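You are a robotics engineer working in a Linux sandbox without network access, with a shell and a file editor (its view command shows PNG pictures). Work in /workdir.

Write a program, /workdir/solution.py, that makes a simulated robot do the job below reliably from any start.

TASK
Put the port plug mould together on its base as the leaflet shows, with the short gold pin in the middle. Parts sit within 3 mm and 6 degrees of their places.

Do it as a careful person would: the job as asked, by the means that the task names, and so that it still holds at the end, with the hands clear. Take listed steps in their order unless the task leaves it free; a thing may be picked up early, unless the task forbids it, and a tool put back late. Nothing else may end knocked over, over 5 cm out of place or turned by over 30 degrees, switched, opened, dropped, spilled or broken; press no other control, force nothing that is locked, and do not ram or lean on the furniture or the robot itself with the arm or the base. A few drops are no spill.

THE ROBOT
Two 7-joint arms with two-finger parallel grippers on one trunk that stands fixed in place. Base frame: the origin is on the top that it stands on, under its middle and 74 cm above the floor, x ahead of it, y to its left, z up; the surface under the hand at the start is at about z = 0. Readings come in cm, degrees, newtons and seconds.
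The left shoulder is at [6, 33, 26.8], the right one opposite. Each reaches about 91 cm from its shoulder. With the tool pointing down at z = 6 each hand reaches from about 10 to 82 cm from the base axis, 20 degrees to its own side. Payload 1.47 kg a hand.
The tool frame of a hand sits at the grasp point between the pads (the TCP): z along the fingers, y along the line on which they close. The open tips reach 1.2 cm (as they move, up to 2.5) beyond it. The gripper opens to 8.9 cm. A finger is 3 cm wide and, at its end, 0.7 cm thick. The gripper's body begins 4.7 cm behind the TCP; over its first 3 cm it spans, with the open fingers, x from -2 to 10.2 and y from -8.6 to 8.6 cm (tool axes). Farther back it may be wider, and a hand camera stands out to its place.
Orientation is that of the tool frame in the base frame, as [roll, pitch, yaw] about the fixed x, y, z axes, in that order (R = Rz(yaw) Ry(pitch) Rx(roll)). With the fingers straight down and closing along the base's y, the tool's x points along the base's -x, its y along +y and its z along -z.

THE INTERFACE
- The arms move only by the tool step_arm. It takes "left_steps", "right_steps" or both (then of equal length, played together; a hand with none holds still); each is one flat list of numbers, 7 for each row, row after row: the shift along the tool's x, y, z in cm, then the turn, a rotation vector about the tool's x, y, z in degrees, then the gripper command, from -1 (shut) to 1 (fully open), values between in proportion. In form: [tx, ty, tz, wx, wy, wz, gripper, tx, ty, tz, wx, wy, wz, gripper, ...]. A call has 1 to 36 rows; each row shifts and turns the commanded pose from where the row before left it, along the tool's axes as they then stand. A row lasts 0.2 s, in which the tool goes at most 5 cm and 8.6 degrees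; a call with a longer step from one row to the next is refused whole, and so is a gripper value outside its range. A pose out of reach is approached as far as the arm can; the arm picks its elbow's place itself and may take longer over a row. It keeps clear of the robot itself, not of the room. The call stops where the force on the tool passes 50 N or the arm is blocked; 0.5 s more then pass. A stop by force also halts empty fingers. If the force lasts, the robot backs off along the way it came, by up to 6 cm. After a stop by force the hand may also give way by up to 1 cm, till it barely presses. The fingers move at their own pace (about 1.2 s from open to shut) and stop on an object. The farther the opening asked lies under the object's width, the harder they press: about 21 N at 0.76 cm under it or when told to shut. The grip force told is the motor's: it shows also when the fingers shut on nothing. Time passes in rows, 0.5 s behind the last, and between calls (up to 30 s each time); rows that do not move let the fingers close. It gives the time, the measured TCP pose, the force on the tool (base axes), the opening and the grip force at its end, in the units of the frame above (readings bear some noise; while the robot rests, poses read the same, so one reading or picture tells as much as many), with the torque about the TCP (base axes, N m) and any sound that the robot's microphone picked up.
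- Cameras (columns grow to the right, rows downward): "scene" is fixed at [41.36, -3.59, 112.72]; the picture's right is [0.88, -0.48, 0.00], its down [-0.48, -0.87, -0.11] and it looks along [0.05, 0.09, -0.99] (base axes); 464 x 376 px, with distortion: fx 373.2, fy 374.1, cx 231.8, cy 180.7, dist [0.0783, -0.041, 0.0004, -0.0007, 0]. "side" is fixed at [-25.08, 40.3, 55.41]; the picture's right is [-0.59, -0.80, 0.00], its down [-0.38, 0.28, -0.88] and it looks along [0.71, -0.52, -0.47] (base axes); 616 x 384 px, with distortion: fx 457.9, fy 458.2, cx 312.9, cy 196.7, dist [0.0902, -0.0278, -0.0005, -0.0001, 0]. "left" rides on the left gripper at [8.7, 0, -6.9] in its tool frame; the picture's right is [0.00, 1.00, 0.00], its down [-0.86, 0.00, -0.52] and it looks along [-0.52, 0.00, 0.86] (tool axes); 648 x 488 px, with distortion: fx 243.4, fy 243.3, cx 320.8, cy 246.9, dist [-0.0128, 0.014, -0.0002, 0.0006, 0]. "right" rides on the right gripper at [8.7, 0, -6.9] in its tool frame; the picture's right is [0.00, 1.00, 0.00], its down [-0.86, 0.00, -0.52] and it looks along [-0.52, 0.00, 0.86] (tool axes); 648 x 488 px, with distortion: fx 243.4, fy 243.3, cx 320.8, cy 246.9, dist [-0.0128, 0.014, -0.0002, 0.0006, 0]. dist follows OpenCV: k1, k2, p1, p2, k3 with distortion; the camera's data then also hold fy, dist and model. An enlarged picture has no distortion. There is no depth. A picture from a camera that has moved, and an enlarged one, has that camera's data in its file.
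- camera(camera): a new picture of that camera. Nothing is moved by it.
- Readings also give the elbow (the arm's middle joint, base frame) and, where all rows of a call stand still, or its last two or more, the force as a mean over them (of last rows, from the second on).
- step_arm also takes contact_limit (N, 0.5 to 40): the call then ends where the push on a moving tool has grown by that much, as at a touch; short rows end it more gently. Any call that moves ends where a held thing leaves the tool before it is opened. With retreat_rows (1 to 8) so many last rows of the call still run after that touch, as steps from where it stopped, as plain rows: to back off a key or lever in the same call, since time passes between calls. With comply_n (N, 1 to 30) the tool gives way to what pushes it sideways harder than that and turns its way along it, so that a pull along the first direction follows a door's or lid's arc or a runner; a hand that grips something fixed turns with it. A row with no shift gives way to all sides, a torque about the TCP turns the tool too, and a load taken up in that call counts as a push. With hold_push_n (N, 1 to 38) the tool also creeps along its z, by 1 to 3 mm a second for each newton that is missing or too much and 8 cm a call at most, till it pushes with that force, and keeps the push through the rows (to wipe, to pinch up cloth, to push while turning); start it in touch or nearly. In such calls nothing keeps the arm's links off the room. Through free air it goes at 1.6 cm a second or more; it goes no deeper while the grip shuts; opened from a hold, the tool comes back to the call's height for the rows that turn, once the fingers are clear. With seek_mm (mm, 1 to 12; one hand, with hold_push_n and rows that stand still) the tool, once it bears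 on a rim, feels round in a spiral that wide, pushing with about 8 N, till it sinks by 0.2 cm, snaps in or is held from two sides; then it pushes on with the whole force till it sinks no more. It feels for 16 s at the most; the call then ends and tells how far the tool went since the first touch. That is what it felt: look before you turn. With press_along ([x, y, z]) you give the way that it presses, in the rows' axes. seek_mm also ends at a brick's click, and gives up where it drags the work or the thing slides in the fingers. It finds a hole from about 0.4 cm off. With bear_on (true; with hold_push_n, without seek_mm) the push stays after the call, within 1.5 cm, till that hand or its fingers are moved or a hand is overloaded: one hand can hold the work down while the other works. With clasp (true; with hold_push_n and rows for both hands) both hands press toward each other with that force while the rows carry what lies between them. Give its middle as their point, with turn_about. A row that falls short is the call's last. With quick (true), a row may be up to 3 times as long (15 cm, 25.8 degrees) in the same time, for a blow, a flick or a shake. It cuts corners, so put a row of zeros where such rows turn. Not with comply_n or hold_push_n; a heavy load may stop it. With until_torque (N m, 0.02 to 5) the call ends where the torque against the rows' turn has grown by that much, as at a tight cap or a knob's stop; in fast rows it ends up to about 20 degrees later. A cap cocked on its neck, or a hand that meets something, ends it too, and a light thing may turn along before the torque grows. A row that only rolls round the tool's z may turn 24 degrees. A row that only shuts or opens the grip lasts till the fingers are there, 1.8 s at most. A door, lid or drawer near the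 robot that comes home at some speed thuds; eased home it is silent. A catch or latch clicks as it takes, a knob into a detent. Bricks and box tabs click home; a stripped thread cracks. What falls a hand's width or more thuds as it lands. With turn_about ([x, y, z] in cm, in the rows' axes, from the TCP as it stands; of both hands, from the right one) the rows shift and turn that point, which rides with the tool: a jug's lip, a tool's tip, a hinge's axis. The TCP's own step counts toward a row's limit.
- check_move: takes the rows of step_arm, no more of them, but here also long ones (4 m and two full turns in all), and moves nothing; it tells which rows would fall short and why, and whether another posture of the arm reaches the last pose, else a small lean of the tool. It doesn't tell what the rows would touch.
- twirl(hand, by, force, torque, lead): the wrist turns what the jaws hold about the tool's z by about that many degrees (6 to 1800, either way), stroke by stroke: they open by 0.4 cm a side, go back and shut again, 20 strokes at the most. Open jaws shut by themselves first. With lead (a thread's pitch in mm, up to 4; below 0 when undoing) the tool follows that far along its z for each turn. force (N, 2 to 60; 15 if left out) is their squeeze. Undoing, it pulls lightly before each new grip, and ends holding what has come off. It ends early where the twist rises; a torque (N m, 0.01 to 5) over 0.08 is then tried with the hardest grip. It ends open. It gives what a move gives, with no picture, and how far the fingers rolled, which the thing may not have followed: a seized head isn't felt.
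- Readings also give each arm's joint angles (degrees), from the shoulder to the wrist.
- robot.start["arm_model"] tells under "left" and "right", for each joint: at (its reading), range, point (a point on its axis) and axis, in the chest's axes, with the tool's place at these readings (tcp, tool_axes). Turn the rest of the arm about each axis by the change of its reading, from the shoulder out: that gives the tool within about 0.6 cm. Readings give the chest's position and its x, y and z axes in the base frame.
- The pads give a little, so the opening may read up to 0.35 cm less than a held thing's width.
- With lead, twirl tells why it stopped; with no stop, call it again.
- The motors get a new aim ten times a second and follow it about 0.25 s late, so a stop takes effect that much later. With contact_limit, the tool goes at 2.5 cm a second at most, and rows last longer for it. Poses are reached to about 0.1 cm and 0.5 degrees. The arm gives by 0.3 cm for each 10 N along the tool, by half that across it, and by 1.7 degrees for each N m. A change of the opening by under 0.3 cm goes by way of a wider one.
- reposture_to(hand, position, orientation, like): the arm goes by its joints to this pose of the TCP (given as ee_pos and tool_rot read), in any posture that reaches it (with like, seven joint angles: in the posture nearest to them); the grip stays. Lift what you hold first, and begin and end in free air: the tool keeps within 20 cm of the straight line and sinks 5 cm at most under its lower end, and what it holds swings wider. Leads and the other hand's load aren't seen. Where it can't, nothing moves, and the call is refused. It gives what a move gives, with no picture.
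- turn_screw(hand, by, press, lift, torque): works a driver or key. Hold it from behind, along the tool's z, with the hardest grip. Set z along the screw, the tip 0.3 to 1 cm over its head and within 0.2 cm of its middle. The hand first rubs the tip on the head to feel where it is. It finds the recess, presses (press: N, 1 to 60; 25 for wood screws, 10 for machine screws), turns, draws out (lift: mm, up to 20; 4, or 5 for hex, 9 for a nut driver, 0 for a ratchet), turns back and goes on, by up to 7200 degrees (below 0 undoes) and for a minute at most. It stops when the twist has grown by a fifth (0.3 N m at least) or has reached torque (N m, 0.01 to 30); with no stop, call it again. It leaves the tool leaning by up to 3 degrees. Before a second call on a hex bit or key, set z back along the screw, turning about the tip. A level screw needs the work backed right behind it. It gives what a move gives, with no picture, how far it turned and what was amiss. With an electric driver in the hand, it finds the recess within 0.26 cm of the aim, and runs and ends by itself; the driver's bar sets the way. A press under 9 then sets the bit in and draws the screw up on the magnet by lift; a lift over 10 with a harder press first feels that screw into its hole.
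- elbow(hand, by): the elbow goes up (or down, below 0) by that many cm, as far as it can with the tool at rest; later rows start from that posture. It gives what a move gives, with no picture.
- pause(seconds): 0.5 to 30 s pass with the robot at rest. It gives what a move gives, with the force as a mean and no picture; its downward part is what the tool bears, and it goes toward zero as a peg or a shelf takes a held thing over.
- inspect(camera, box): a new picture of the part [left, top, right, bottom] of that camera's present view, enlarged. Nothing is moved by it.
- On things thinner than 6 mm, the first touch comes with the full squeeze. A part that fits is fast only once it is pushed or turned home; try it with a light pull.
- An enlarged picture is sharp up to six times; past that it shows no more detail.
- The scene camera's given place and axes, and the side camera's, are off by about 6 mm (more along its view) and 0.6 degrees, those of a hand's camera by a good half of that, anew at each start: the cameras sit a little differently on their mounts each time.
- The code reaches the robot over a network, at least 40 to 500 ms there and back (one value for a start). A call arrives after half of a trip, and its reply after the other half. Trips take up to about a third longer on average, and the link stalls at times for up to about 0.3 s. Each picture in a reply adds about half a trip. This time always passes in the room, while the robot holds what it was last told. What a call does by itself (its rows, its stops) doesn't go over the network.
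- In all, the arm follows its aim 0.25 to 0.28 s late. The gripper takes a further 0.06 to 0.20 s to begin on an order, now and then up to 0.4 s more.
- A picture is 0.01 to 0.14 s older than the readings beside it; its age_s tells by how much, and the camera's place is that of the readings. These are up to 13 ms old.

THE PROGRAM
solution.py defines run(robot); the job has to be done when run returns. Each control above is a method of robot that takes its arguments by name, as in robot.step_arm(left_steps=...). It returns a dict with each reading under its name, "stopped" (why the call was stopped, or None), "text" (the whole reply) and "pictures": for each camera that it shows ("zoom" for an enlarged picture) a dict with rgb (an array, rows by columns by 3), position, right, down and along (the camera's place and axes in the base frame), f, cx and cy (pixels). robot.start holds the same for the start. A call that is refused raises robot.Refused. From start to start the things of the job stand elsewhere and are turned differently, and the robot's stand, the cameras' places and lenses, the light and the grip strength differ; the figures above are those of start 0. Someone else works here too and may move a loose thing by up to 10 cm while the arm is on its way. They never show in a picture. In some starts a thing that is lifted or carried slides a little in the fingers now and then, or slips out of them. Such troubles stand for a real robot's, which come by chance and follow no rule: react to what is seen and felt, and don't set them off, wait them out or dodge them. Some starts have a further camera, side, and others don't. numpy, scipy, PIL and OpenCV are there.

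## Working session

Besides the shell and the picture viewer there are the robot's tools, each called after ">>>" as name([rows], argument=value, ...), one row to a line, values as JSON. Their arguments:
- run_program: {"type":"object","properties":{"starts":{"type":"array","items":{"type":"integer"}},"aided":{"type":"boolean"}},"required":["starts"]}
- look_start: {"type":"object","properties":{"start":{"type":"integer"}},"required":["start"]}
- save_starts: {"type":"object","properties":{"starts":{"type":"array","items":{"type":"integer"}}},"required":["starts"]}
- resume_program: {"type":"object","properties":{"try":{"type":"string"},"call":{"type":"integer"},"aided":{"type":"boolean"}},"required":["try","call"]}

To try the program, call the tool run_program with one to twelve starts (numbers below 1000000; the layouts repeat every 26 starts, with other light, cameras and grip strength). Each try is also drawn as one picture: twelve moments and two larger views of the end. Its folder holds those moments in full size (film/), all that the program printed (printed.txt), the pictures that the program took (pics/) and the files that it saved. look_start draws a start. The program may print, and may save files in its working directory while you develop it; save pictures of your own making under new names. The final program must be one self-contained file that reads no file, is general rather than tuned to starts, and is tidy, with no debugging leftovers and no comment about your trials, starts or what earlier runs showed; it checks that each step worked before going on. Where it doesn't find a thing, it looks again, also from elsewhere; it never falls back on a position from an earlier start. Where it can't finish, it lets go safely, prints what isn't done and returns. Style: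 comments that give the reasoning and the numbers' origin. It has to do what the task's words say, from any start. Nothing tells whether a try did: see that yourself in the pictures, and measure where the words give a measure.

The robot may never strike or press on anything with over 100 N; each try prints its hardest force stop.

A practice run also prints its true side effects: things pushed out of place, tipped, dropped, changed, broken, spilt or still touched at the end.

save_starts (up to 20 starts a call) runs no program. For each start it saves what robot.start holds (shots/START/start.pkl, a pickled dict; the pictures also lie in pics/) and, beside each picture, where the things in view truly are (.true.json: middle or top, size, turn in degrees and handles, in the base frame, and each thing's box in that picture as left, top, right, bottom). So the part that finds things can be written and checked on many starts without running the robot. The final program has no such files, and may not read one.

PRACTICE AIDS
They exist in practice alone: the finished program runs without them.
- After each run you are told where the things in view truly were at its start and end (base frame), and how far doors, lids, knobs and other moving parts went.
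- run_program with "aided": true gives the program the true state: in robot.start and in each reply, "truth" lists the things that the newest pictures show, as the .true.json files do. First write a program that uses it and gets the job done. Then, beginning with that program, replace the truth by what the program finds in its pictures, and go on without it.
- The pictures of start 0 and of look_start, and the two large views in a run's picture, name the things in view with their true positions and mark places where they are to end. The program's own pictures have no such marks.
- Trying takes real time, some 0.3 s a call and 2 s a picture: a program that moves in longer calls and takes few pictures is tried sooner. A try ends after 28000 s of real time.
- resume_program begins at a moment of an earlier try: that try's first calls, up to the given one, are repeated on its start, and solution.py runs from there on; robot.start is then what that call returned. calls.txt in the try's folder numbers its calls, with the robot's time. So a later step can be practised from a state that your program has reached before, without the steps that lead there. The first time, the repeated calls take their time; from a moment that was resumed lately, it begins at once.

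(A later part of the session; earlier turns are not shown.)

```bash
cd /workdir && cat src/65_choose.py src/70_hands.py
```

```text
# ---------------------------------------------------------------------------
# Choosing how to get a part to its seat
# ---------------------------------------------------------------------------

class Move:
    """What to do next with a part. After the visit up it is seated, or set down by the visit down, or drawn along a way."""

    def __init__(self, part, up, down=None, way=None, cost=0.0):
        self.part, self.up, self.down, self.way, self.cost = part, up, down, way, cost


class Planner(Scene):
    @contextlib.contextmanager
    def without(self, *parts):
        """For planning as if these loose parts had been taken away."""
        self.forget(*parts)
        yield
        self.loose += parts

    def visit(self, hand, part, poses, hold, but=(), **options):
        if part and part.fallen:
            # A fallen part lies close to what it rests on or has rolled against.
            options = {"margin": 0.1, "plays": (0.75, 0.45, 0.25), **options}
        space = self.space(hand, part, *but, other_parked=True)
        return best_visit(space, hand, self.rig.posture(hand), poses, hold, **options)

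    def step_for(self, part):
        return next(step for step in STEPS[len(self.placed):] if step.kind is part.kind)

    def seat_visit(self, hand, step, hold, but=()):
        """The way to set a part on its seat from that hold, or None; but are things that will be gone by then."""
        # Only the bush and the ring stand clear of pins and pillars; all else is held from the long sides.
        yaws = range(0, 360, 30 if step.kind in (BUSH, RING) else 180)
        seats = [self.table @ flat(step.x, 0, yaw, step.foot) for yaw in yaws]
        return self.visit(hand, None, seats, hold, but, margin=0.05, plays=(0.4,), plumb=True)

    def free_places(self, hand, part):
        """A few new places for the part, well apart, with room for the fingers, and handy for this arm."""
        room = max(part.kind.radius, part.kind.height / 2) + 3
        spans = [np.arange(low + room + 5, high - room - 5, 2) for low, high in zip(TABLE_LOW, TABLE_HIGH)]
        places = moved(self.table, grid(*spans, [0.2]))
        feet = [Thing(Shape(rods=[(*chain.shoulder[:2], 12, 0, 30)])) for chain in self.rig.chains.values()]
        gaps = np.min([thing.distance(places) for thing in self.things(part)]
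                      + [thing.distance(places) - 4 for thing in self.room + feet], 0) - room
        # The arm is most at ease about 48 cm from its shoulder; the nearer the base, the shorter the carry.
        costs = (np.abs(length(places[:, :2] - self.rig.chains[hand].shoulder[:2]) - 48)
                 + 0.3 * length(places - self.table[:3, 3]) - 2 * np.minimum(gaps, 4))
        chosen = [part.middle[:2]]
        for place in places[gaps > 0][np.argsort(costs[gaps > 0]), :2]:
            if len(chosen) <= 5 and length(place - chosen).min() > 10:
                chosen.append(place)
        return chosen[1:]

    def table_visit(self, hand, part, hold, rest=0, anyhow=False):
        """The way to set the part down from that hold in that rest, or None.

        Unless any way will do, it must be possible to take it from there to its seat, or to its next rest.
        """
        kind = part.kind
        fingers = np.vstack([gripper(hold.width + play).corners() for play in (0, 1)])
        fall = max(TIP_CLEARANCE - moved(hold.tool(kind.rests[rest]), fingers)[:, 2].min(), 0)
        for place in self.free_places(hand, part) if fall < FALL + 0.15 else ():
            poses = [flat(*place, yaw) @ kind.rests[rest] for yaw in range(0, 360, 20)]
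            if rest and not anyhow:
                onward = [self.visit(hand, part, poses, later) for later in turning_holds(kind, rest)[1][:3]]
                poses = [twin for visit in onward if visit for twin in Part(kind, visit.pose).twins()]
            visit = poses and self.visit(hand, part, [shift(z=fall) @ pose for pose in poses], hold)
            if visit and (rest or anyhow or self.plan(part, False, shift(z=-fall) @ visit.pose)):
                return visit
        return None

    def plan(self, part, by_table, pose=None, chance=None):
        """The move that takes a standing part to its seat, or first to a better place on the table; or None.

        pose is where an earlier move would leave the part; with chance, any posture may take it up.
        """
        resting = part if pose is None else Part(part.kind, pose)
        gone = [other for other in self.loose if other is part or other.astray]
        for rank, group in enumerate(holds(part.kind)):
            options = []
            for hold, hand in itertools.product(group, HANDS):
                up = self.visit(hand, resting, resting.twins(), hold, [part], chance=chance)
                down = up and (self.table_visit(hand, part, hold) if by_table else self.seat_visit(hand, self.step_for(part), hold, gone))
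                if down:
                    # A change of hands takes a little longer.
                    cost = 3 * rank + up.cost + down.cost + (hand != self.hand)
                    options.append(Move(part, up, down if by_table else None, cost=cost))
            if options:
                return min(options, key=lambda move: move.cost)
        return None

    def carry(self, part, hold, rest, chance):
        """The move that takes a part in this hold and sets it down in that rest, or None."""
        for hand in sorted(HANDS, key=lambda hand: hand != self.hand):
            up = self.visit(hand, part, part.twins(), hold, chance=chance)
            down = up and self.table_visit(hand, part, hold, rest)
            if down:
                return Move(part, up, down)
        return None

    def plan_turn(self, part, chance):
        """A move that turns a part that has tipped over a quarter turn toward standing, or None."""
        rest, turning = turning_holds(part.kind, part.rest) if part.rest else (0, [])
        return first_of(self.carry(part, hold, rest, chance) for hold in turning)

    def plan_rescue(self, part, chance):
        """A move that takes a fallen part, as it is, to where there is room to work on it; or None."""
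        space, tried = self.space(self.hand, part, other_parked=True), []
        for hold in rescue_holds(part.kind, part.rest) if part.fallen else ():
            tools = hold.tool(part.twins())
            # Where the arm can't reach one hold, it won't reach its near likes either.
            like = sum(length(twist(hold.pose @ inverse(other.pose))) < 5 for other in tried)
            if like < 3 and space.hand_gaps(tools, gripper(hold.width + 0.5), 0.1).max() > 0:
                move = self.carry(part, hold, part.rest, chance)
                if move:
                    return move
                tried.append(hold)
        return None

    def drag_ways(self, part):
        """The free shifts along the table after which the part can be taken up, the shortest first."""
        pose = part.resting()
        skin, others = moved(pose, part.shape.skin()), self.things(part) + self.room
        inward = math.degrees(math.atan2(*(self.table - pose)[1::-1, 3]))
        headings = [inward + aside for aside in (0, 25, -25, 50, -50, 75, -75, 100, -100)]
        if abs(pose[2, 2]) < 0.5:
            # On its side it follows only along its axis.
            headings = [math.degrees(math.atan2(pose[1, 2], pose[0, 2])) + aside for aside in (0, 180, 12, 192, -12, 168)]
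        for distance, heading in itertools.product((6, 10, 14, 19), headings):
            way = moved(turn("z", heading), (distance, 0, 0))
            swept = skin + spaced(0, 1, 1 / distance)[:, None, None] * way
            gaps = np.min([thing.distance(swept) for thing in others], (0, 2))
            # The way must keep 0.6 cm from all else, or nearly as much as the part has now.
            if gaps.min() > min(0.6, gaps[0] - 0.2) and self.on_table(swept).all():
                with self.without(part):
                    # One cm short must do as well, since the part lags a little.
                    helps = self.plan_take([Part(part.kind, shift(*way * (1 - 1 / distance)) @ pose)], None)
                if helps:
                    yield way

    def plan_drag(self, part, chance):
        """A move that draws a part, by pressing on its top, to where it can be taken up; or None."""
        spots = [] if part.astray else list(presses(part))
        ways = spots and list(itertools.islice(self.drag_ways(part), 5))
        for (spot, hold), hand in itertools.product(spots, HANDS) if ways else ():
            above, around = self.space(hand, other_parked=True), self.space(hand, part, other_parked=True)
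            # The visit ends 3 mm over the spot.
            poses, shape = [flat(*spot[:2], yaw, spot[2] + 0.3) for yaw in range(0, 360, 10)], gripper(hold.width)
            while poses and (visit := best_visit(above, hand, self.rig.posture(hand), poses, hold, 0.1, (0,), chance)):
                tool = shift(z=-0.3) @ hold.tool(visit.pose)
                low = around.follow(visit.posture, [shift(*visit.knee) @ tool, tool], shape)
                for way in ways if low is not None else ():
                    line = np.array([shift(*(way * share)) @ tool for share in spaced(0, 1, 0.1)])
                    if around.hand_gaps(line, shape, 0.2).min() > 0 and around.follow(low, line[2::2], shape) is not None:
                        return Move(part, visit, way=way)
                poses = [pose for pose in poses if not np.array_equal(pose, visit.pose)]
        return None

    def plan_take(self, parts, chance, may_seat=True):
        """The best move that takes up one of these parts: the fewer moves are left to its seat, the better."""
        standing = [part for part in parts if not part.fallen]
        for by_table in (False, True) if may_seat else (True,):
            options = [self.plan(part, by_table, chance=chance) for part in standing]
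            if any(options):
                return min(filter(None, options), key=lambda move: move.cost)
        return first_of(plan(part, chance) for plan in (self.plan_turn, self.plan_rescue) for part in parts)

    def best_move(self, parts, chance, may_seat=True):
        return self.plan_take(parts, chance, may_seat) or first_of(self.plan_drag(part, chance) for part in parts)

    def choose(self, step):
        """The next move toward this step: with one of its parts, or first with another that is astray or in the way."""
        strays = sorted((part for part in self.loose if part.astray and part.kind is not RACK), key=lambda part: -part.heights().max())
        move = first_of(self.best_move([stray], chance) for chance in (None, self.chance) for stray in strays)
        if move:
            return move
        # Nothing is seated over a part that has come to rest on the mould.
        blocking = [stray for stray in strays if (np.abs(moved(inverse(self.table), stray.middle)[:2]) < (8, 3.5)).all()]
        parts = blocking or [part for part in self.loose if part.kind is step.kind]
        gaps = {other: min(other.distance(part.middle[None])[0] for part in parts) for other in self.loose
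                if other not in parts and other.kind is not RACK and other.foot != RACK_FLOOR}
        near = [other for other in sorted(gaps, key=gaps.get)[:5] if gaps[other] < 18]
        for chance in (None, self.chance):
            move = None if blocking else self.best_move(parts, chance)
            # Else one of its neighbours has to go first, or several.
            for others in [[other] for other in near[:3]] + [near] * (len(near) > 1):
                if move is None:
                    with self.without(*others):
                        helps = self.best_move(parts, chance, not blocking)
                    move = helps and first_of(self.best_move([other], None, may_seat=False) for other in others)
            if move:
                return move
        # It may not lie as is thought, so it is to be found afresh.
        self.lose(parts[0])
        raise Setback(f"no way to take up the {parts[0].kind.name}")


# ---------------------------------------------------------------------------
# Handling: taking a part up, setting it down, drawing it along, and seating it
# ---------------------------------------------------------------------------

TOUCH = 4                # N: well over the force readings' noise of about 1 N
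# Where to try a part that has landed on a rim. The bores leave 0.5 mm all round, and the hand scatters by as much.
TAPS = [moved(turn("z", 137.5 * n), (0.04 * math.sqrt(n), 0, 0)) for n in range(14)]


class Handler(Planner):
    def __init__(self, robot):
        super().__init__(robot)
        self.below = None    # while the hand is down on a visit: that visit, and the tool pose at its end

    def move(self, goal):
        """A move through what should be free air, which ends at a touch."""
        stop = self.rig.line(self.hand, goal, contact_limit=TOUCH)
        if stop:
            raise Setback(stop)
        self.rig.sample(self.hand)

    def back_out(self):
        """Leaves a visit by the way that was checked for it."""
        if self.below:
            (visit, end), self.below = self.below, None
            rig, hand = self.rig, self.hand
            rise = end[2, 3] + visit.knee[2] - rig.aims[hand][2, 3]
            stop = rise > 0.1 and rig.line(hand, shift(*visit.knee * rise / visit.knee[2]) @ rig.aims[hand], pace=0.5)
            if not stop and rise > -0.5 and length((rig.aims[hand] - shift(*visit.knee) @ end)[:2, 3]) > 1:
                stop = rig.line(hand, shift(*visit.knee) @ end)
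            stop = stop or rig.line(hand, shift(*visit.high) @ end)
            if stop:
                self.below = visit, end
                raise Setback(stop)

    def come_down(self, part, visit):
        """Brings the open hand to the knee over a loose part, looking again on the way. Gives the tool pose below."""
        rig, hand = self.rig, visit.hand
        # The visit's pose may be one of the part's twins, or a spot on its top.
        twin = inverse(part.resting()) @ visit.pose
        self.park(HANDS[hand == "left"])
        rig.open(hand, visit.opening)
        self.travel(hand, visit.posture)
        self.check_round(hand, part.middle)
        for at_knee in (False, True):
            if part not in self.loose or self.refit(hand, part) is False:
                raise Setback(f"the {part.kind.name} is not where it was")
            self.below = visit, visit.hold.tool(part.pose @ twin)
            if not at_knee:
                self.move(shift(*visit.knee) @ self.below[1])
        return self.below[1]

    def take(self, part, visit):
        rig, hand = self.rig, visit.hand
        end = self.come_down(part, visit)
        try:
            self.move(end)
        except Setback:
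            # The fingers may have shifted it, or it doesn't lie as was thought.
            self.lose(part)
            raise
        self.forget(part)
        part.pose = end @ visit.hold.pose
        view = rig.look_at(hand, part)
        found = fit(part, [view], freedom(xy=0.1, yaw=0.5), self.things())
        self.held, self.hold = part, Hold(part.kind, inverse(rig.tool(hand)) @ found.pose, visit.hold.width)
        # The pads bring the part to their middle.
        self.hold.pose[1, 3] -= moved(self.hold.pose, part.kind.middle)[1]
        rig.open(hand, 0)
        log('gripped', part.kind.name, rig.width(hand), rig.now[hand + '_gripper_force'], self.hold.pose[:3,3]-visit.hold.pose[:3,3])
        self.check_grip()
        self.below = visit, rig.aims[hand]
        self.back_out()
        self.see_held()

    def check_grip(self):
        if self.held and abs(self.rig.width(self.hand) - self.hold.width) > 0.4:
            raise Setback(f"the {self.held.kind.name} is not in the fingers")

    def see_held(self):
        """Measures how the part sits in the fingers."""
        self.check_grip()
        rig, part, hold = self.rig, self.held, self.hold
        view = rig.look_at(self.hand, Thing(part.shape, rig.tool(self.hand) @ hold.pose))
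        tool = rig.tool(self.hand)
        part.pose = tool @ hold.pose
        found = fit_held(part, view, tool, self.things(part))
        log('hold', (inverse(tool) @ found.pose - hold.pose)[:3, 3], twist(inverse(tool) @ found.pose @ inverse(hold.pose)), f'{found.share:.2f}', 'SLID' if found.share < 0.55 or length((found.pose - part.pose)[:3, 3]) > 0.12 else '')
        part.pose, hold.pose = found.pose, inverse(tool) @ found.pose

    def let_go(self, opening):
        self.held.pose = self.rig.tool(self.hand) @ self.hold.pose
        self.held = None
        self.rig.open(self.hand, opening)
        self.below = self.below[0], self.rig.tool(self.hand)
        self.back_out()

    def set_down(self, visit):
        """Sets the held part on the table."""
        rig, hand, part = self.rig, self.hand, self.held
        self.travel(hand, visit.posture)
        self.see_held()
        self.check_round(hand, visit.pose[:3, 3])
        self.below = visit, self.hold.tool(visit.pose)
        self.move(shift(*visit.knee) @ self.below[1])
        self.see_held()
        self.move(shift(z=0.5) @ self.hold.tool(visit.pose))
        # The table takes the part's weight first, so a light push shows that it is down.
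        rig.line(hand, shift(z=-1) @ rig.aims[hand], pace=0.15, contact_limit=TOUCH)
        self.check_grip()
        self.let_go(visit.opening)
        rest = part.kind.rests[Part(part.kind, visit.pose).rest]
        part.pose, part.foot = flat(*part.middle[:2], yaw_of(part.pose @ inverse(rest))) @ rest, 0.0
        self.loose.append(part)
        # On its side it may have rolled.
        if not part.rest:
            self.refit(hand, part)
        elif not self.inspect(part):
            self.lose(part)

    def drag(self, part, visit, way):
        """Presses on a part and draws it along. The finger tips hold much better than the table, at 0.35."""
        rig, hand = self.rig, visit.hand
        self.move(self.come_down(part, visit))
        rig.line(hand, shift(z=-1.2) @ rig.aims[hand], pace=0.15, contact_limit=TOUCH)
        start, down = rig.tool(hand), (-rig.aims[hand][2, :3]).tolist()
        rig.line(hand, shift(*way) @ rig.aims[hand], pace=0.4, hold_push_n=7, press_along=down)
        part.pose = shift(*(rig.tool(hand) - start)[:2, 3]) @ part.pose
        # The push has left the arm's own aim under the hand, and only a free hand shows where it is.
        rig.line(hand, shift(z=1.2) @ rig.aims[hand], pace=0.5)
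        rig.sample(hand)
        self.back_out()
        if part.fallen:
            self.lose(part)
        elif self.refit(hand, part) is False:
            self.spot_parts(hand)

    def host_of(self, step):
        return next(part for part in [self.base] + self.placed if part.kind is step.host)

    def see_mould(self, host):
        """Measures the base and the host anew, since each posture has its own small error. Gives the picture."""
        view = self.rig.look_at(self.hand, host)
        for thing in dict.fromkeys((self.base, host)) if view else ():
            found = fit(thing, [view], freedom(xy=0.1, z=0.03, yaw=0.3), self.things(thing))
            if found.share > 0.6 and found.count > 20:
                if thing is self.base:
                    self.rebase(found.pose)
                thing.pose = found.pose
        return view

    def line_up(self, step, visit):
        """The tool pose that has the held part on its seat, from new pictures of both."""
        host = self.host_of(step)
        self.see_held()
        self.see_mould(host)
        seat = moved(host.pose, (step.x, 0, step.foot - host.foot))
        # The visit says which way round; the planned ways are multiples of 30 degrees.
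        yaw = yaw_of(host.pose) + 30 * round(yaw_of(inverse(self.table) @ visit.pose) / 30)
        end = self.hold.tool(flat(*seat[:2], yaw, seat[2]))
        self.below = visit, end
        return end

    def seat(self, step, visit):
        """Lines the held part up over its seat, from high up and again from nearby, and sets it there."""
        planned = moved(self.hold.tool(visit.pose), (0, 0, -10))
        self.travel(self.hand, visit.posture)
        for rise in (1.2, 0.3):
            end = self.line_up(step, visit)
            # A part that has only slid down leaves the hand more room; one that has swung shifts the hand's body.
            if length((moved(end, (0, 0, -10)) - planned)[:2]) > 0.6:
                raise Setback(f"the {step.kind.name} has swung, so the hand's way must be checked again")
            self.move(shift(z=step.entry - step.foot + rise) @ end)
        self.push_home(step, visit, end)
        self.let_go(visit.opening)

    def push_home(self, step, visit, end):
        """Lowers the part till it bears on its seat. Where it catches, it is lifted a little and tried again."""
        rig, hand = self.rig, self.hand
        tare, depth, is_pin = rig.felt(hand), step.entry - step.foot, step.kind in PINS

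        def lower(aim, height, pace, limit):
            """Gives how high over its seat the part stays, and the aim that a push from the side asks for, if any."""
            stop = rig.line(hand, shift(z=height) @ aim, pace=pace, contact_limit=limit)
            push = (rig.felt(hand) - tare)[:2]
            self.check_grip()
            off = (rig.tool(hand) - end)[:3, 3]
            log('lowered', step.kind.name, _p(inverse(self.table) @ rig.tool(hand) @ self.hold.pose), 'off', off[:2], f'left {off[2]:.2f} of {depth:.1f}', bool(stop), rig.now[hand + '_force'] - tare)
            return off[2], [shift(*off[:2] + 0.04 * push / length(push)) @ end] if length(push) > 1.5 else []

        # At the entry it may meet a rim or a loose pin's tip, so the push is light.
        aim = end
        for tap in TAPS:
            left, asked = lower(aim, max(depth - 0.5, -0.25), 0.2, TOUCH if is_pin else 7)
            if left < depth - 0.22:
                break
            if is_pin and 0 < left - depth < 0.3:
                self.correct_depth(left - depth)
            rig.line(hand, shift(z=0.3) @ rig.aims[hand])
            end = self.line_up(step, visit)
            aim = next(iter(asked), shift(*tap) @ end)
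            rig.line(hand, shift(z=depth + 0.3) @ aim)
        else:
            raise Setback(f"the {step.kind.name} doesn't go in")
        # A pin's head is home by now. Other parts only rub from here on, or catch 0.8 cm or more over their seats.
        aim = next(iter(asked), aim)
        for tap in TAPS[1:9]:
            if is_pin:
                return
            left, asked = lower(aim, -0.25, 0.5, 12)
            if left < 0.35:
                return
            rig.line(hand, shift(z=0.3) @ rig.aims[hand])
            aim = next(iter(asked), shift(*tap) @ end)
            rig.line(hand, shift(z=left + 0.3) @ aim)
        raise Setback(f"the {step.kind.name} doesn't go home")

    def correct_depth(self, lower):
        """Touch has shown the held part to hang lower than thought: it is that much farther along the line of sight."""
        foot = self.hold.pose[:3, 3]
        sight = foot - (self.rig.lenses[self.hand] @ self.rig.mounts[self.hand])[:3, 3]
        self.hold.pose = shift(*sight * lower / -(sight @ self.hold.pose[:3, 2])) @ self.hold.pose

    def see_seated(self, step):
        """The part, if the hand's camera shows it on its seat."""
        host = self.host_of(step)
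        view = self.see_mould(host)
        if view is None:
            return None
        part = Part(step.kind, host.pose @ shift(step.x, 0, step.foot - host.foot), step.foot)
        found = fit(part, [view], freedom(xy=0.1, z=0.03 * step.kind.radius, yaw=0 if step.kind.round else 1), self.things())
        log('seated', part.kind.name, (inverse(part.pose) @ found.pose)[:3, 3], found.share, found.count, colour_share(Part(part.kind, found.pose), view, self.things()))
        return Part(step.kind, found.pose, step.foot) if found.share > 0.55 and length((found.pose - part.pose)[:3, 3]) < 0.25 else None

    def find_seated(self, step):
        """The part, if it is on its seat as seen from where the hand is, or else from one of two sides."""
        seat, part = moved(self.table, (step.x, 0, step.foot)), self.see_seated(step)
        for headings in (range(-120, 0, 30), range(30, 121, 30)):
            if not part and self.aim_camera(self.hand, seat, 25, [(heading, 0) for heading in headings]):
                part = self.see_seated(step)
        if not part:
            self.lost.setdefault(step.kind, seat)
        return part
```

```bash
cd /workdir && cat src/80_job.py src/50_rig.py
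```

```text
# ---------------------------------------------------------------------------
# The job
# ---------------------------------------------------------------------------

class Job(Handler):
    def __init__(self, robot):
        super().__init__(robot)
        self.released = None    # where a part has just left the fingers, unless it was set on the table
        self.tries = 0          # to seat the part from its present hold
        self.searches = 0       # for the next step's part, in vain

    def prepare(self):
        self.find_room()
        # The arm farther from the wall has more room, so it comes last and stays for the survey.
        for hand in sorted(HANDS, key=lambda hand: -moved(inverse(self.table), self.rig.chains[hand].shoulder)[1]):
            self.calibrate(hand)
        self.survey()

    def advance(self):
        """Does the next thing that the job needs."""
        step = STEPS[len(self.placed)]
        self.lost = {kind: place for kind, place in self.lost.items() if kind in self.missing()}
        if self.held:
            self.tries += 1
            visit = self.held.kind is step.kind and self.tries <= 3 and self.seat_visit(self.hand, step, self.hold)
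            if not visit:
                return self.put_away()
            self.seat(step, visit)
            self.released = visit.pose[:3, 3]
        elif self.released is not None:
            self.review(step)
        elif self.lost:
            self.search(next(iter(self.lost)))
        elif not any(part.kind is step.kind for part in self.loose):
            self.searches += 1
            if self.searches > 1:
                raise Stuck(f"the {step.kind.name} is not to be found")
            self.search(step.kind)
        else:
            self.searches = 0
            self.fetch(step)

    def fetch(self, step):
        for part in self.loose:
            # The search for a part may show it on its seat after all.
            if part.kind is step.kind and length(moved(inverse(self.table), part.pose[:3, 3]) - (step.x, 0, step.foot)) < 0.2:
                if part.slant < 2 and not part.rest and (part.kind.round or abs(wrapped(yaw_of(inverse(self.table) @ part.pose), 180)) < 2):
                    self.forget(part)
                    part.pose = self.table @ flat(step.x, 0, 0, step.foot)
                    part.foot = step.foot
                    return self.placed.append(part)
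        move = self.choose(step)
        log('=== MOVE', move.part.kind.name, move.up.hand, _p(move.part.pose), 'rest', move.part.rest, 'tool', _p(move.up.hold.tool(move.up.pose)), ('drag', move.way) if move.way is not None else ('put', _p(move.down.pose)) if move.down else 'seat')
        if move.way is not None:
            return self.drag(move.part, move.up, move.way)
        # A part that is bound for the table is not to be tried on its seat.
        self.tries = 3 * bool(move.down)
        self.take(move.part, move.up)
        if move.down:
            self.set_down(self.visit(self.hand, None, [move.down.pose], self.hold) or move.down)

    def put_away(self):
        """Sets the held part down, to be taken afresh."""
        for anyhow, rest in itertools.product((False, True), range(len(self.held.kind.rests))):
            visit = self.table_visit(self.hand, self.held, self.hold, rest, anyhow)
            if visit:
                return self.set_down(visit)
        raise Setback(f"no place to set the {self.held.kind.name} down")

    def review(self, step):
        """After a part has left the fingers: finds out how far the mould really is."""
        near, self.released = length(self.released[:2] - self.table[:2, 3]) < 10, None
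        part = near and step.kind in self.missing() and self.find_seated(step)
        if part:
            self.placed.append(part)
        # The pins stand loose till the retainer plate is on, so any of them may have been knocked over.
        if self.placed and self.placed[-1].kind in PINS:
            pins, self.placed = self.placed[1:], self.placed[:1]
            self.loose += pins
            for its_step, pin in zip(STEPS[1:], pins):
                self.forget(pin)
                pin = pin if pin is part else self.find_seated(its_step)
                # One that would stand in the way of a missing one must come out again.
                if pin:
                    (self.placed if its_step is STEPS[len(self.placed)] else self.loose).append(pin)

    def recover(self):
        """After a setback: takes note of a part that has left the fingers, and gets the hand clear."""
        self.rig.rest()
        try:
            self.check_grip()
        except Setback:
            self.released = self.lost[self.held.kind] = self.rig.tool(self.hand)[:3, 3]
            self.held = None
            # Shut fingers might still catch on it.
            self.rig.open(self.hand, self.below[0].opening if self.below else FULL_OPENING)
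        self.back_out()

    def assemble(self):
        """A step takes three to ten actions, a fall some more; it is given up when they bring no progress."""
        reasons, farthest = [], 0
        while len(self.placed) < len(STEPS):
            if len(self.placed) > farthest:
                reasons, farthest = [], len(self.placed)
            reasons.append(None)
            try:
                self.advance()
            except Setback as setback:
                reasons[-1] = str(setback)
                log('SETBACK', setback); print('setback', STEPS[len(self.placed)].kind.name, str(setback)[:100])
                for _ in range(2):
                    with contextlib.suppress(Setback):
                        self.recover()
                        break
            if len(reasons) > 70 or reasons[-1] and reasons.count(reasons[-1]) > 7:
                raise Stuck(reasons[-1] or "too many moves have come to nothing")

    def finish(self):
        """Leaves the hands empty and clear."""
        for action in (self.recover, lambda: self.held and self.put_away(), *[functools.partial(self.park, hand) for hand in HANDS]):
            with contextlib.suppress(Setback):
                action()


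def run(robot):
    job = Job(robot)
    try:
        job.prepare()
        job.assemble()
    except (Setback, Stuck) as setback:
        print(f"Stopped: {setback}. Not fitted: {', '.join(step.kind.name for step in STEPS[len(job.placed):])}.")
    else:
        print("The mould is put together.")
    if job.hand:
        job.finish()


# ---------------------------------------------------------------------------
# The robot's controls, in terms of poses
# ---------------------------------------------------------------------------

class Setback(Exception):
    """A step didn't work out; the job takes a fresh look and tries it again."""


class Stuck(Exception):
    """There is nothing more to try."""


class Rig:
    def __init__(self, robot):
        self.robot, self.now = robot, robot.start
        self.chains = {hand: Chain(robot.start, hand) for hand in HANDS}
        self.aims = {hand: self.tool(hand) for hand in HANDS}
        self.samples = dict.fromkeys(HANDS, 1)    # how many readings the aim is known from
        self.rested = robot.start    # the last reply that came from a pause
        self.openings = dict.fromkeys(HANDS, FULL_OPENING)
        self.screens = [Thing(MAST)]    # fixed things that stand in the cameras' way
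        self.mounts = {camera: np.eye(4) for camera in robot.start["pictures"]}
        self.first = {camera: View(picture, np.eye(4), self._blockers(camera))
                      for camera, picture in robot.start["pictures"].items()}
        self.lenses = {hand: inverse(self.tool(hand)) @ self.first[hand].told for hand in HANDS}

    def tool(self, hand):
        return frame(Rotation.from_euler("xyz", self.now[hand + "_tool_rot"], degrees=True).as_matrix(),
                     self.now[hand + "_ee_pos"])

    def posture(self, hand):
        return np.array(self.now[hand + "_joint angles"], float)

    def width(self, hand):
        return float(np.clip(self.now[hand + "_gripper_width"], 0, FULL_OPENING))

    def body(self, hand, shape=gripper):
        """The arm and its hand as things."""
        chain = self.chains[hand]
        balls = np.column_stack([chain.balls(self.posture(hand)[None])[0], chain.radii])
        return [Thing(Shape(balls=balls)), Thing(shape(self.width(hand)), self.tool(hand))]

    def _blockers(self, camera):
        return self.screens + [thing for hand in HANDS
                               for thing in self.body(hand, fingers_and_nose if hand == camera else gripper)]

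    def look(self, camera, points=None):
        """A new picture: the whole view, or one enlarged round these points (None if they are out of sight)."""
        first = self.first[camera]
        if self.now is not self.rested:
            self.rest()
        # A picture's own data put a hand's camera up to 1.5 mm from where the readings do. The arm is
        # commanded by the readings, so those are what count.
        told = self.tool(camera) @ self.lenses[camera] if camera in HANDS else first.told
        if points is None:
            picture = self.robot.camera(camera=camera)["pictures"][camera]
        else:
            local = moved(inverse(told @ self.mounts[camera]), points)
            pixels = first.f * local[:, :2] / np.maximum(local[:, 2:], 1) + first.centre
            if not ((local[:, 2] > 1) & (pixels > 0).all(1) & (pixels < first.size).all(1)).any():
                return None
            low, high = np.clip([pixels.min(0), pixels.max(0)], 0, first.size)
            # Pictures are sharp up to six times.
            size = first.size * np.clip(((high - low + 12) / first.size).max(), 1 / 6, 0.98)
            corner = np.clip((low + high - size) / 2, 0, first.size - size)
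            box = [int(n) for n in (*corner, *(corner + size))]
            picture = self.robot.inspect(camera=camera, box=box)["pictures"]["zoom"]
        return View(picture, self.mounts[camera], self._blockers(camera), first.wood[:2], told)

    def look_at(self, camera, *things, border=1.0):
        corners = np.vstack([moved(thing.pose, thing.shape.corners()) for thing in things])
        return self.look(camera, (corners[:, None] + grid([-border, border], [-border, border], [0])).reshape(-1, 3))

    def rest(self):
        """Lets the arm settle, and takes new readings."""
        self.now = self.rested = self.robot.pause(seconds=0.5)

    def felt(self, hand):
        """The force on the resting hand, as a mean over half a second."""
        self.rest()
        return np.array(self.now[hand + "_force"], float)

    def rows(self, hand, poses, **options):
        """Takes the aim through these poses, one to a row. Gives why the arm stopped, or None."""
        command = 2 * self.openings[hand] / FULL_OPENING - 1
        for at in range(0, len(poses), 36):
            way, numbers = [self.aims[hand], *poses[at:at + 36]], []
            for before, after in zip(way, way[1:]):
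                step = inverse(before) @ after
                numbers += [*step[:3, 3], *twist(step), command]
            self.now = self.robot.step_arm(**{hand + "_steps": [float(n) for n in numbers]}, **options)
            tool, stop = self.tool(hand), self.now["stopped"]
            short = length(way[-1][:3, 3] - tool[:3, 3]) > 0.6
            if "on the row's line" in self.now["text"]:
                # After a touch the aim stays on the way, as far along as the tool got.
                fine = [a + (b - a) * share for a, b in zip(way, way[1:]) for share in np.linspace(0, 1, 21)]
                nearest = min(fine, key=lambda pose: length(pose[:3, 3] - tool[:3, 3]))
                self.aims[hand] = frame(Rotation.from_matrix(nearest[:3, :3]).as_matrix(), nearest[:3, 3])
            elif stop or short or set(options) - {"contact_limit"}:
                self.aims[hand], self.samples[hand] = tool, 0
            else:
                self.aims[hand] = way[-1]
            if stop or short:
                return stop or "the hand fell short"
        return None

    def line(self, hand, goal, pace=2.5, **options):
        """Moves straight to the goal, at about pace cm a row; a fast move sets off and ends gently."""
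        start = self.aims[hand]
        way = np.append(goal[:3, 3] - start[:3, 3], np.radians(twist(goal @ inverse(start))))
        count = math.ceil(max(length(way[:3]) / pace, math.degrees(length(way[3:])) / 6, 1))
        steps = [0.3, 0.6] + [1] * (count - 1) + [0.6, 0.3] if count > 1 and pace > 1 else [1] * count
        shares = np.cumsum(steps) / np.sum(steps)
        return self.rows(hand, [nudged(start, way * share, start[:3, 3]) for share in shares], **options)

    def sample(self, hand):
        """Learns from the free hand's pose where its aim is.

        The joints go in steps, which put the hand some 0.5 mm off its aim at random; so one reading counts only in part.
        """
        self.samples[hand] = min(self.samples[hand] + 1, 5)
        tool, aim = self.tool(hand), self.aims[hand]
        error = np.append((tool - aim)[:3, 3], np.radians(twist(tool @ inverse(aim))))
        self.aims[hand] = nudged(aim, error / self.samples[hand], aim[:3, 3])

    def open(self, hand, opening):
        """Opens or shuts the fingers; a row that does only that lasts till they are there."""
        self.openings[hand] = min(opening, FULL_OPENING)
        self.rows(hand, [self.aims[hand]])

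    def swing(self, hand, goal, pieces=1):
        """A straight joint move, cut into pieces that reposture_to takes as they are. Gives why it stopped, or None."""
        chain, start = self.chains[hand], self.posture(hand)
        for count in range(pieces, 9):
            places = chain.tools(np.linspace(start, goal, 8 * count + 1))[:, :3, 3]
            arcs = [places[8 * i:8 * i + 9] for i in range(count)]
            # It picks another way if the tool would stray 20 cm from the line or sink 5 cm under its lower end.
            if all(length(arc - np.linspace(arc[0], arc[-1], 9)).max() < 12
                   and arc[:, 2].min() > arc[::8, 2].min() - 3 for arc in arcs):
                break
        for posture in np.linspace(start, goal, count + 1)[1:]:
            tool = chain.tools(posture[None])[0]
            try:
                self.now = self.robot.reposture_to(
                    hand=hand, position=tool[:3, 3].tolist(), like=posture.tolist(),
                    orientation=Rotation.from_matrix(tool[:3, :3]).as_euler("xyz", degrees=True).tolist())
            except self.robot.Refused as refusal:
                if pieces == 1:
                    return self.swing(hand, goal, min(3 * count, 8))
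                chain.refuse(posture)
                return str(refusal)
            if self.now["stopped"]:
                self.aims[hand], self.samples[hand] = self.tool(hand), 0
                return self.now["stopped"]
            self.aims[hand], self.samples[hand] = tool, 3
        return None
```

```bash
cd /workdir && cat src/60_scene.py
```

```text
# ---------------------------------------------------------------------------
# Knowing where everything is, and getting about in it
# ---------------------------------------------------------------------------

# Upper arm upright, hand high and turned a little inward: clear of the wall and of the other arm's work.
PARKED = np.array([15.0, 0, 0, 55, 0, 115, 0])
# The most telling colours and the largest things first, so that their likes aren't taken for smaller ones.
LOOSE_KINDS = (RACK, CAVITY, COVER, RETAINER, CORE, EJECTOR, SPACER, RING, BUSH, INSERT, SPRING)
PINS = (GOLD_PIN, STEEL_PIN)


class Scene:
    def __init__(self, robot):
        self.rig = Rig(robot)
        self.chance = np.random.default_rng(0)
        self.base = Part(BASE, None)
        self.room = []
        self.loose, self.placed = [], []
        self.hand = None                 # the one at work; the other is parked
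        self.held = self.hold = None     # the part in it, and how it sits there
        self.lost = {}                   # where each kind of part has lately gone missing
        self.came_by = dict.fromkeys(HANDS, [])    # the postures that each arm passed on its last way

    @property
    def table(self):
        """The base's pose, with y toward the wall."""
        return self.base.pose

    def things(self, *but):
        return [thing for thing in [self.base, *self.placed, *self.loose, self.held] if thing and thing not in but]

    def forget(self, *parts):
        self.loose = [part for part in self.loose if part not in parts]

    def rebase(self, pose):
        """Takes a new measure of the base; what has been placed on it goes along."""
        change = pose @ inverse(self.table)
        for part in [self.base] + self.placed:
            part.pose = change @ part.pose

    # -- getting about ------------------------------------------------------

    def space(self, hand, *but, other_parked=False):
        other = HANDS[hand == "left"]
        body = self.rig.body(other)
        if other_parked:
            chain = self.rig.chains[other]
            body = [Thing(Shape(balls=np.column_stack([chain.balls(PARKED[None])[0], chain.radii]))),
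                    Thing(gripper(FULL_OPENING), chain.tools(PARKED[None])[0])]
        return Space(self.rig.chains[hand], self.table, self.room, body, self.things(self.held, *but))

    def travel(self, hand, posture):
        """Takes the arm to a posture by a checked way, with the other arm parked."""
        if posture is not PARKED:
            self.park(HANDS[hand == "left"])
            self.hand = hand
        shape = gripper(self.rig.width(hand))
        if self.held and hand == self.hand:
            shape = self.hold.laden(shape)
        space, back = self.space(hand), self.came_by[hand][::-1]
        route = space.route(self.rig.posture(hand), posture, shape, self.chance)
        if route is None and back:
            # The way into a tight place is also a way out of it.
            route = space.route(back[-1], posture, shape, self.chance)
            route = route and back + route
        if route is None:
            self.rig.chains[hand].refuse(posture)
            raise Setback(f"no way for the {hand} arm")
        self.came_by[hand] = []
        for via in route:
            self.came_by[hand].append(self.rig.posture(hand))
            stop = self.rig.swing(hand, via)
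            if stop:
                raise Setback(stop)

    def park(self, hand):
        if length(self.rig.tool(hand)[:3, 3] - self.rig.chains[hand].tools(PARKED[None])[0, :3, 3]) > 3:
            self.travel(hand, PARKED)

    def aim_camera(self, hand, point, distance, stances):
        """Brings the hand's camera to look at the point, from the best of the stances (heading, tilt).

        At heading 0 the camera is on the hand's far side; at tilt 31 it looks straight down. Gives whether one of them could be reached.
        """
        rig = self.rig
        away = point - rig.chains[hand].shoulder
        tools = []
        for heading, tilt in stances:
            tool = turn("z", math.degrees(math.atan2(away[1], away[0])) + 180 + heading) @ DOWN @ turn("y", tilt)
            lens = tool @ rig.lenses[hand]
            tools.append(shift(*(point - distance * lens[:3, 2] - lens[:3, 3])) @ tool)
        tools, shape = np.array(tools), gripper(rig.width(hand))
        space = self.space(hand, other_parked=True)
        tools = tools[space.hand_gaps(tools, shape, 2) > 0]
        options = space.postures(tools, shape, rig.posture(hand))
        try:
            if options:
                self.travel(hand, options[0][2])
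        except Setback:
            return False
        return bool(options)

    # -- the fixed things ---------------------------------------------------

    def find_room(self):
        """Finds the base and the leaflet; the wall and the table's edges follow from them."""
        rig = self.rig
        views = rig.first
        for attempt in range(3):
            found = [(settle(BASE, pose, view), camera) for camera, view in views.items()
                     for pose in spots(BASE, view, (10, -50), (90, 50), 3)]
            # The hand cameras are nearer and better placed than the fixed ones, so they come first.
            found = [(f.share + (camera in HANDS), f.pose) for f, camera in found if f.share > 0.6 and f.count > 180]
            base = max(found, key=lambda f: f[0])[1] if found else None
            leaflet = None if base is None else find_leaflet(base, [views[c] for c in views if c != "side"])
            if leaflet is not None:
                self.base.pose = base if (inverse(base) @ leaflet)[1, 3] > 0 else base @ turn("z", 180)
                self.room = [Thing(LEAFLET, leaflet @ LEAFLET_STANCE), Thing(LEAFLET_FOOT, leaflet), Thing(MAST)]
                rig.screens = self.room
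                return
            # Nothing is known of the room yet, but straight up is free, and gives a wider view.
            for hand in HANDS:
                rig.line(hand, shift(z=6) @ rig.aims[hand])
            views = {camera: rig.look(camera) for camera in views}
        raise Setback("the base and the leaflet are not to be seen")

    def calibrate(self, hand):
        """Finds how the hand's camera really sits, from the base seen from all round.

        Turning the hand shows the camera's offset; leaning it and changing the distance show its tilt.
        """
        rig, views = self.rig, []
        self.park(HANDS[hand == "left"])
        rig.open(hand, FULL_OPENING)
        for aside in (0, 25):
            for heading, tilt, distance in ((-110, 0, 27), (-55, -25, 36), (0, 0, 25), (0, 20, 38), (55, -25, 26), (110, 0, 34)):
                stances = [(heading + aside + change, tilt) for change in (0, -20, 20)]
                if self.aim_camera(hand, moved(self.table, (0, 0, 4)), distance, stances):
                    views.append(rig.look_at(hand, self.base))
            # Good fits bear out 0.74 of the edges and more.
            found = len(views) > 3 and fit_mount(self.table, views, rig.mounts[hand], self.loose)
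            if found and found.share > 0.62:
                return self.rebase(found.pose)
        raise Setback(f"the {hand} camera could not be calibrated")

    # -- the loose things ---------------------------------------------------

    def missing(self):
        """The kinds of which some part is not accounted for."""
        known = [part.kind for part in self.things()]
        wanted = [RACK] + [step.kind for step in STEPS]
        return [kind for kind in LOOSE_KINDS + PINS if known.count(kind) < wanted.count(kind)]

    def on_table(self, place):
        local = moved(inverse(self.table), place)[..., :2]
        return (local > TABLE_LOW).all(-1) & (local < TABLE_HIGH).all(-1)

    def overlaps(self, part, depth=0.4):
        skin = moved(part.pose, part.shape.skin())
        return any(thing.distance(skin).min() < -depth or thing.distance(part.middle[None])[0] < 0
                   for thing in self.things(part) + self.room)

    def bears_out(self, part, found, view):
        """Whether the view shows the part there. True fits have 0.7 and more of their edges, false ones under 0.5."""
        return found.share > 0.6 and found.count > 20 and colour_share(part, view, self.things(part)) > 0.35

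    def spot_parts(self, camera, wide=None):
        """Looks for the missing parts from where the camera is: the whole view first, then each likely spot closely."""
        if self.missing():
            wide = wide or self.rig.look(camera)
        for kind in self.missing():
            # Pins stand in the rack only.
            if kind not in PINS:
                self.spot_kind(camera, wide, kind)
        self.spot_pins(camera)

    def spot_kind(self, camera, wide, kind):
        corners = moved(self.table, grid(*zip(TABLE_LOW, TABLE_HIGH), [0]))[:, :2]
        for rough in spots(kind, wide, corners.min(0), corners.max(0), 12):
            middle = np.append(Part(kind, rough).middle[:2], 0.3)
            if kind not in self.missing():
                return
            if not self.on_table(middle) or any(t.distance(middle[None])[0] < 0.3 for t in self.things() + self.room):
                continue
            view = self.rig.look_at(camera, Thing(kind.shape, rough), border=3)
            if view is not None:
                # A small patch of colour tells little of a part's heading.
                found = settle(kind, rough, view, self.things(), swing=15 if kind.radius > 4 else 90)
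                part = Part(kind, found.pose)
                # A corner alone would fit a plate either way round.
                whole = view.project(moved(part.pose, kind.shape.corners()))[1].all()
                if whole and self.bears_out(part, found, view) and not self.overlaps(part):
                    self.loose.append(part)

    def spot_pins(self, camera):
        rack = next((part for part in self.loose if part.kind is RACK), None)
        if rack is None or not set(PINS) & set(self.missing()) or not self.refit(camera, rack):
            return
        for x, y in RACK_HOLES:
            pose = rack.pose @ shift(x, y, RACK_FLOOR)
            if any(length(part.pose[:3, 3] - pose[:3, 3]) < 1 for part in self.loose):
                continue
            view = self.rig.look_at(camera, Thing(STEEL_PIN.shape, pose))
            for kind in PINS:
                if view is not None and kind in self.missing():
                    found = settle(kind, pose, view, self.things(), radius=0.4)
                    part = Part(kind, found.pose, RACK_FLOOR)
                    if self.bears_out(part, found, view):
                        self.loose.append(part)
                        break

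    def refit(self, camera, part):
        """Looks closely at a loose part. Gives whether it is there, or None if the view can't tell; if gone, it is forgotten."""
        others = self.things(part)
        view = self.rig.look_at(camera, part)
        if view is None or len(outline(part, view, others)[0]) <= 20:
            return None
        if part.fallen:
            # It has been measured from all sides, which one view may better but can't overrule.
            found = fit(Thing(part.shape, part.resting()), [view], freedom(xy=0.15, yaw=1), others, 0.2, shift(*part.middle))
        else:
            found = settle(part.kind, part.resting(), view, others, radius=0.8, swing=3)
        if found.share > 0.55:
            part.pose = found.pose
            return True
        return None if part.fallen else self.lose(part)

    def lose(self, part):
        self.lost[part.kind] = part.middle
        self.forget(part, *[pin for pin in self.loose if part.kind is RACK and pin.foot == RACK_FLOOR])
        return False

    def confirm_round(self, hand, place, wide):
        """Makes sure that the parts round a place are still where they were; one may have been moved by 10 cm."""
        for part in list(self.loose):
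            others = self.things(part)
            if part.distance(place[None])[0] < 20 and len(outline(part, wide, others)[0]) > 20:
                found = fit(part, [wide], freedom(xy=0.2, yaw=1), others)
                if not self.bears_out(Part(part.kind, found.pose), found, wide):
                    self.refit(hand, part)

    def check_round(self, hand, place):
        """Before the hand goes down at a place: nothing must have come to lie there since its way was planned."""
        wide = self.rig.look(hand)
        self.confirm_round(hand, place, wide)
        known = len(self.loose)
        self.spot_parts(hand, wide)
        for part in self.loose[known:]:
            if part.distance(place[None])[0] < 15:
                raise Setback(f"the {part.kind.name} has turned up in a new place")

    def look_round(self, point, distance, stances):
        """Aims the camera of the hand at work, or else the other's. Gives whether one of them got there."""
        return any(self.aim_camera(hand, point, distance, list(stances)) for hand in sorted(HANDS, key=lambda h: h != self.hand))

    def views_round(self, point, reach):
        """Four pictures of all within reach of a point: from three sides and from above, or, far out, from the near side."""
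        corners = point + grid([-reach, reach], [-reach, reach], [0])
        sides = [(range(heading - 30, heading + 31, 15), (0, -15, 15)) for heading in (-100, 0, 100)]
        sides += [(range(-90, 91, 30), (28,))] + [(range(heading - 15, heading + 16, 15), (50, 65)) for heading in (-50, 50, 0)]
        views = (self.rig.look(self.hand, corners) for side in sides if self.look_round(point, 28, list(itertools.product(*side))))
        return list(itertools.islice(filter(None, views), 4))

    def inspect(self, part):
        """Looks closely from all sides where a part is thought to be, and takes it as it shows there. Gives whether it does."""
        views = self.views_round(part.middle, part.kind.size + 1.5)
        found, merit = best_guess(part.kind, views, self.things(part), part.middle, 2, self.chance) if views else (None, 0)
        if views: log('EXAMINE close', part.kind.name, _p(found.pose), f'{merit:.2f}', len(views), 'foot', found.foot)
        if merit > 1.15:
            self.forget(part)
            self.loose.append(found)
        return merit > 1.15

    def examine(self, point):
        """Looks for the missing parts round a place, however they may have come to rest: widely, then each closely."""
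        views = self.views_round(point, 11)
        for kind in self.missing():
            while views and kind in self.missing():
                part, merit = best_guess(kind, views, self.things(), point, 11, self.chance)
                log('EXAMINE wide', kind.name, _p(part.pose), f'{merit:.2f}', len(views))
                if merit < 0.88 or not self.inspect(part):
                    break

    def odd_spot(self, kind, wide, examined, near=None):
        """Where the view shows something unknown that is like the kind, away from the places examined; or None.

        With near, only within 30 cm of that place.
        """
        # The table's edges and the plates under the arms look much like bare metal parts.
        plates = Shape(rods=[(*chain.shoulder[:2], 12.5, 0, 2) for chain in self.rig.chains.values()] + [(0, 0, 6, 0, 2)])
        traces = Traces(wide, self.things(), [Thing(BEYOND, self.table), Thing(plates)])
        places = moved(self.table, grid(*[spaced(low, high, 0.4) for low, high in zip(TABLE_LOW, TABLE_HIGH)], [0.5]))
        pixels, inside = wide.project(places)
        x, y = pixels[inside].astype(int).T
        places = places[inside][traces.patches(kind)[y, x, 0] == 1]
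        for other in examined:
            places = places[length(places - other) > 8]
        places = places if near is None else places[length(places - near) < 30]
        if len(places):
            pose, rating = hunt(kind, [traces], places * (1, 1, 0), self.chance)[0]
            log('ODD', kind.name, _p(pose), f'{rating:.2f}')
            if rating > 0.8:
                return moved(pose, kind.middle)
        return None

    def overviews(self, distance, tilts, start=None):
        """Wide views from over the table's middle and its ends, then round the mast, which hides much; or from a start outward."""
        stations = [*moved(self.table, [(0, 5, 0), (30, 0, 0), (-30, 0, 0), (40, 20, 0), (-40, 20, 0), (40, -20, 0),
                                        (-40, -20, 0)]), *np.array([(8, 0, 0), (0, 12, 0), (0, -12, 0)])]
        if start is not None:
            stations = sorted(stations + [start], key=lambda station: length(station - start))
        for station in stations:
            if self.look_round(station, distance, list(itertools.product(range(-120, 121, 30), tilts))):
                yield self.rig.look(self.hand)

    def survey(self):
        """Looks over the table till every part is found."""
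        for wide in itertools.chain(self.overviews(48, (-25, -10)), self.overviews(40, (15, 30, 45))):
            self.spot_parts(self.hand, wide)
            if not self.missing():
                return

    def search(self, kind):
        """Looks for a part that may have fallen: first where it went missing, then all over, then again from aslant."""
        last_seen = self.lost.pop(kind) * (1, 1, 0) if kind in self.lost else None
        examined = []

        def clues(wide):
            if last_seen is not None:
                yield from (self.odd_spot(kind, wide, examined, last_seen), last_seen, self.table[:3, 3])
            yield self.odd_spot(kind, wide, examined)

        for wide in itertools.chain(self.overviews(42, (15, 30, 45), last_seen), self.overviews(34, (-15, 0), last_seen)):
            if last_seen is not None:
                self.confirm_round(self.hand, last_seen, wide)
            known = list(self.loose)
            self.spot_parts(self.hand, wide)
            # One view can't be trusted to tell which way up a part has landed.
            for part in [part for part in self.loose if part not in known and part.kind not in (RACK, *PINS)]:
                self.inspect(part)
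            for point in clues(wide) if kind in self.missing() else ():
                if point is not None and all(length(point * (1, 1, 0) - other) > 6 for other in examined):
                    examined.append(point * (1, 1, 0))
                    self.examine(point * (1, 1, 0) + (0, 0, 2))
                    if kind not in self.missing():
                        break
            if kind not in self.missing():
                return
```

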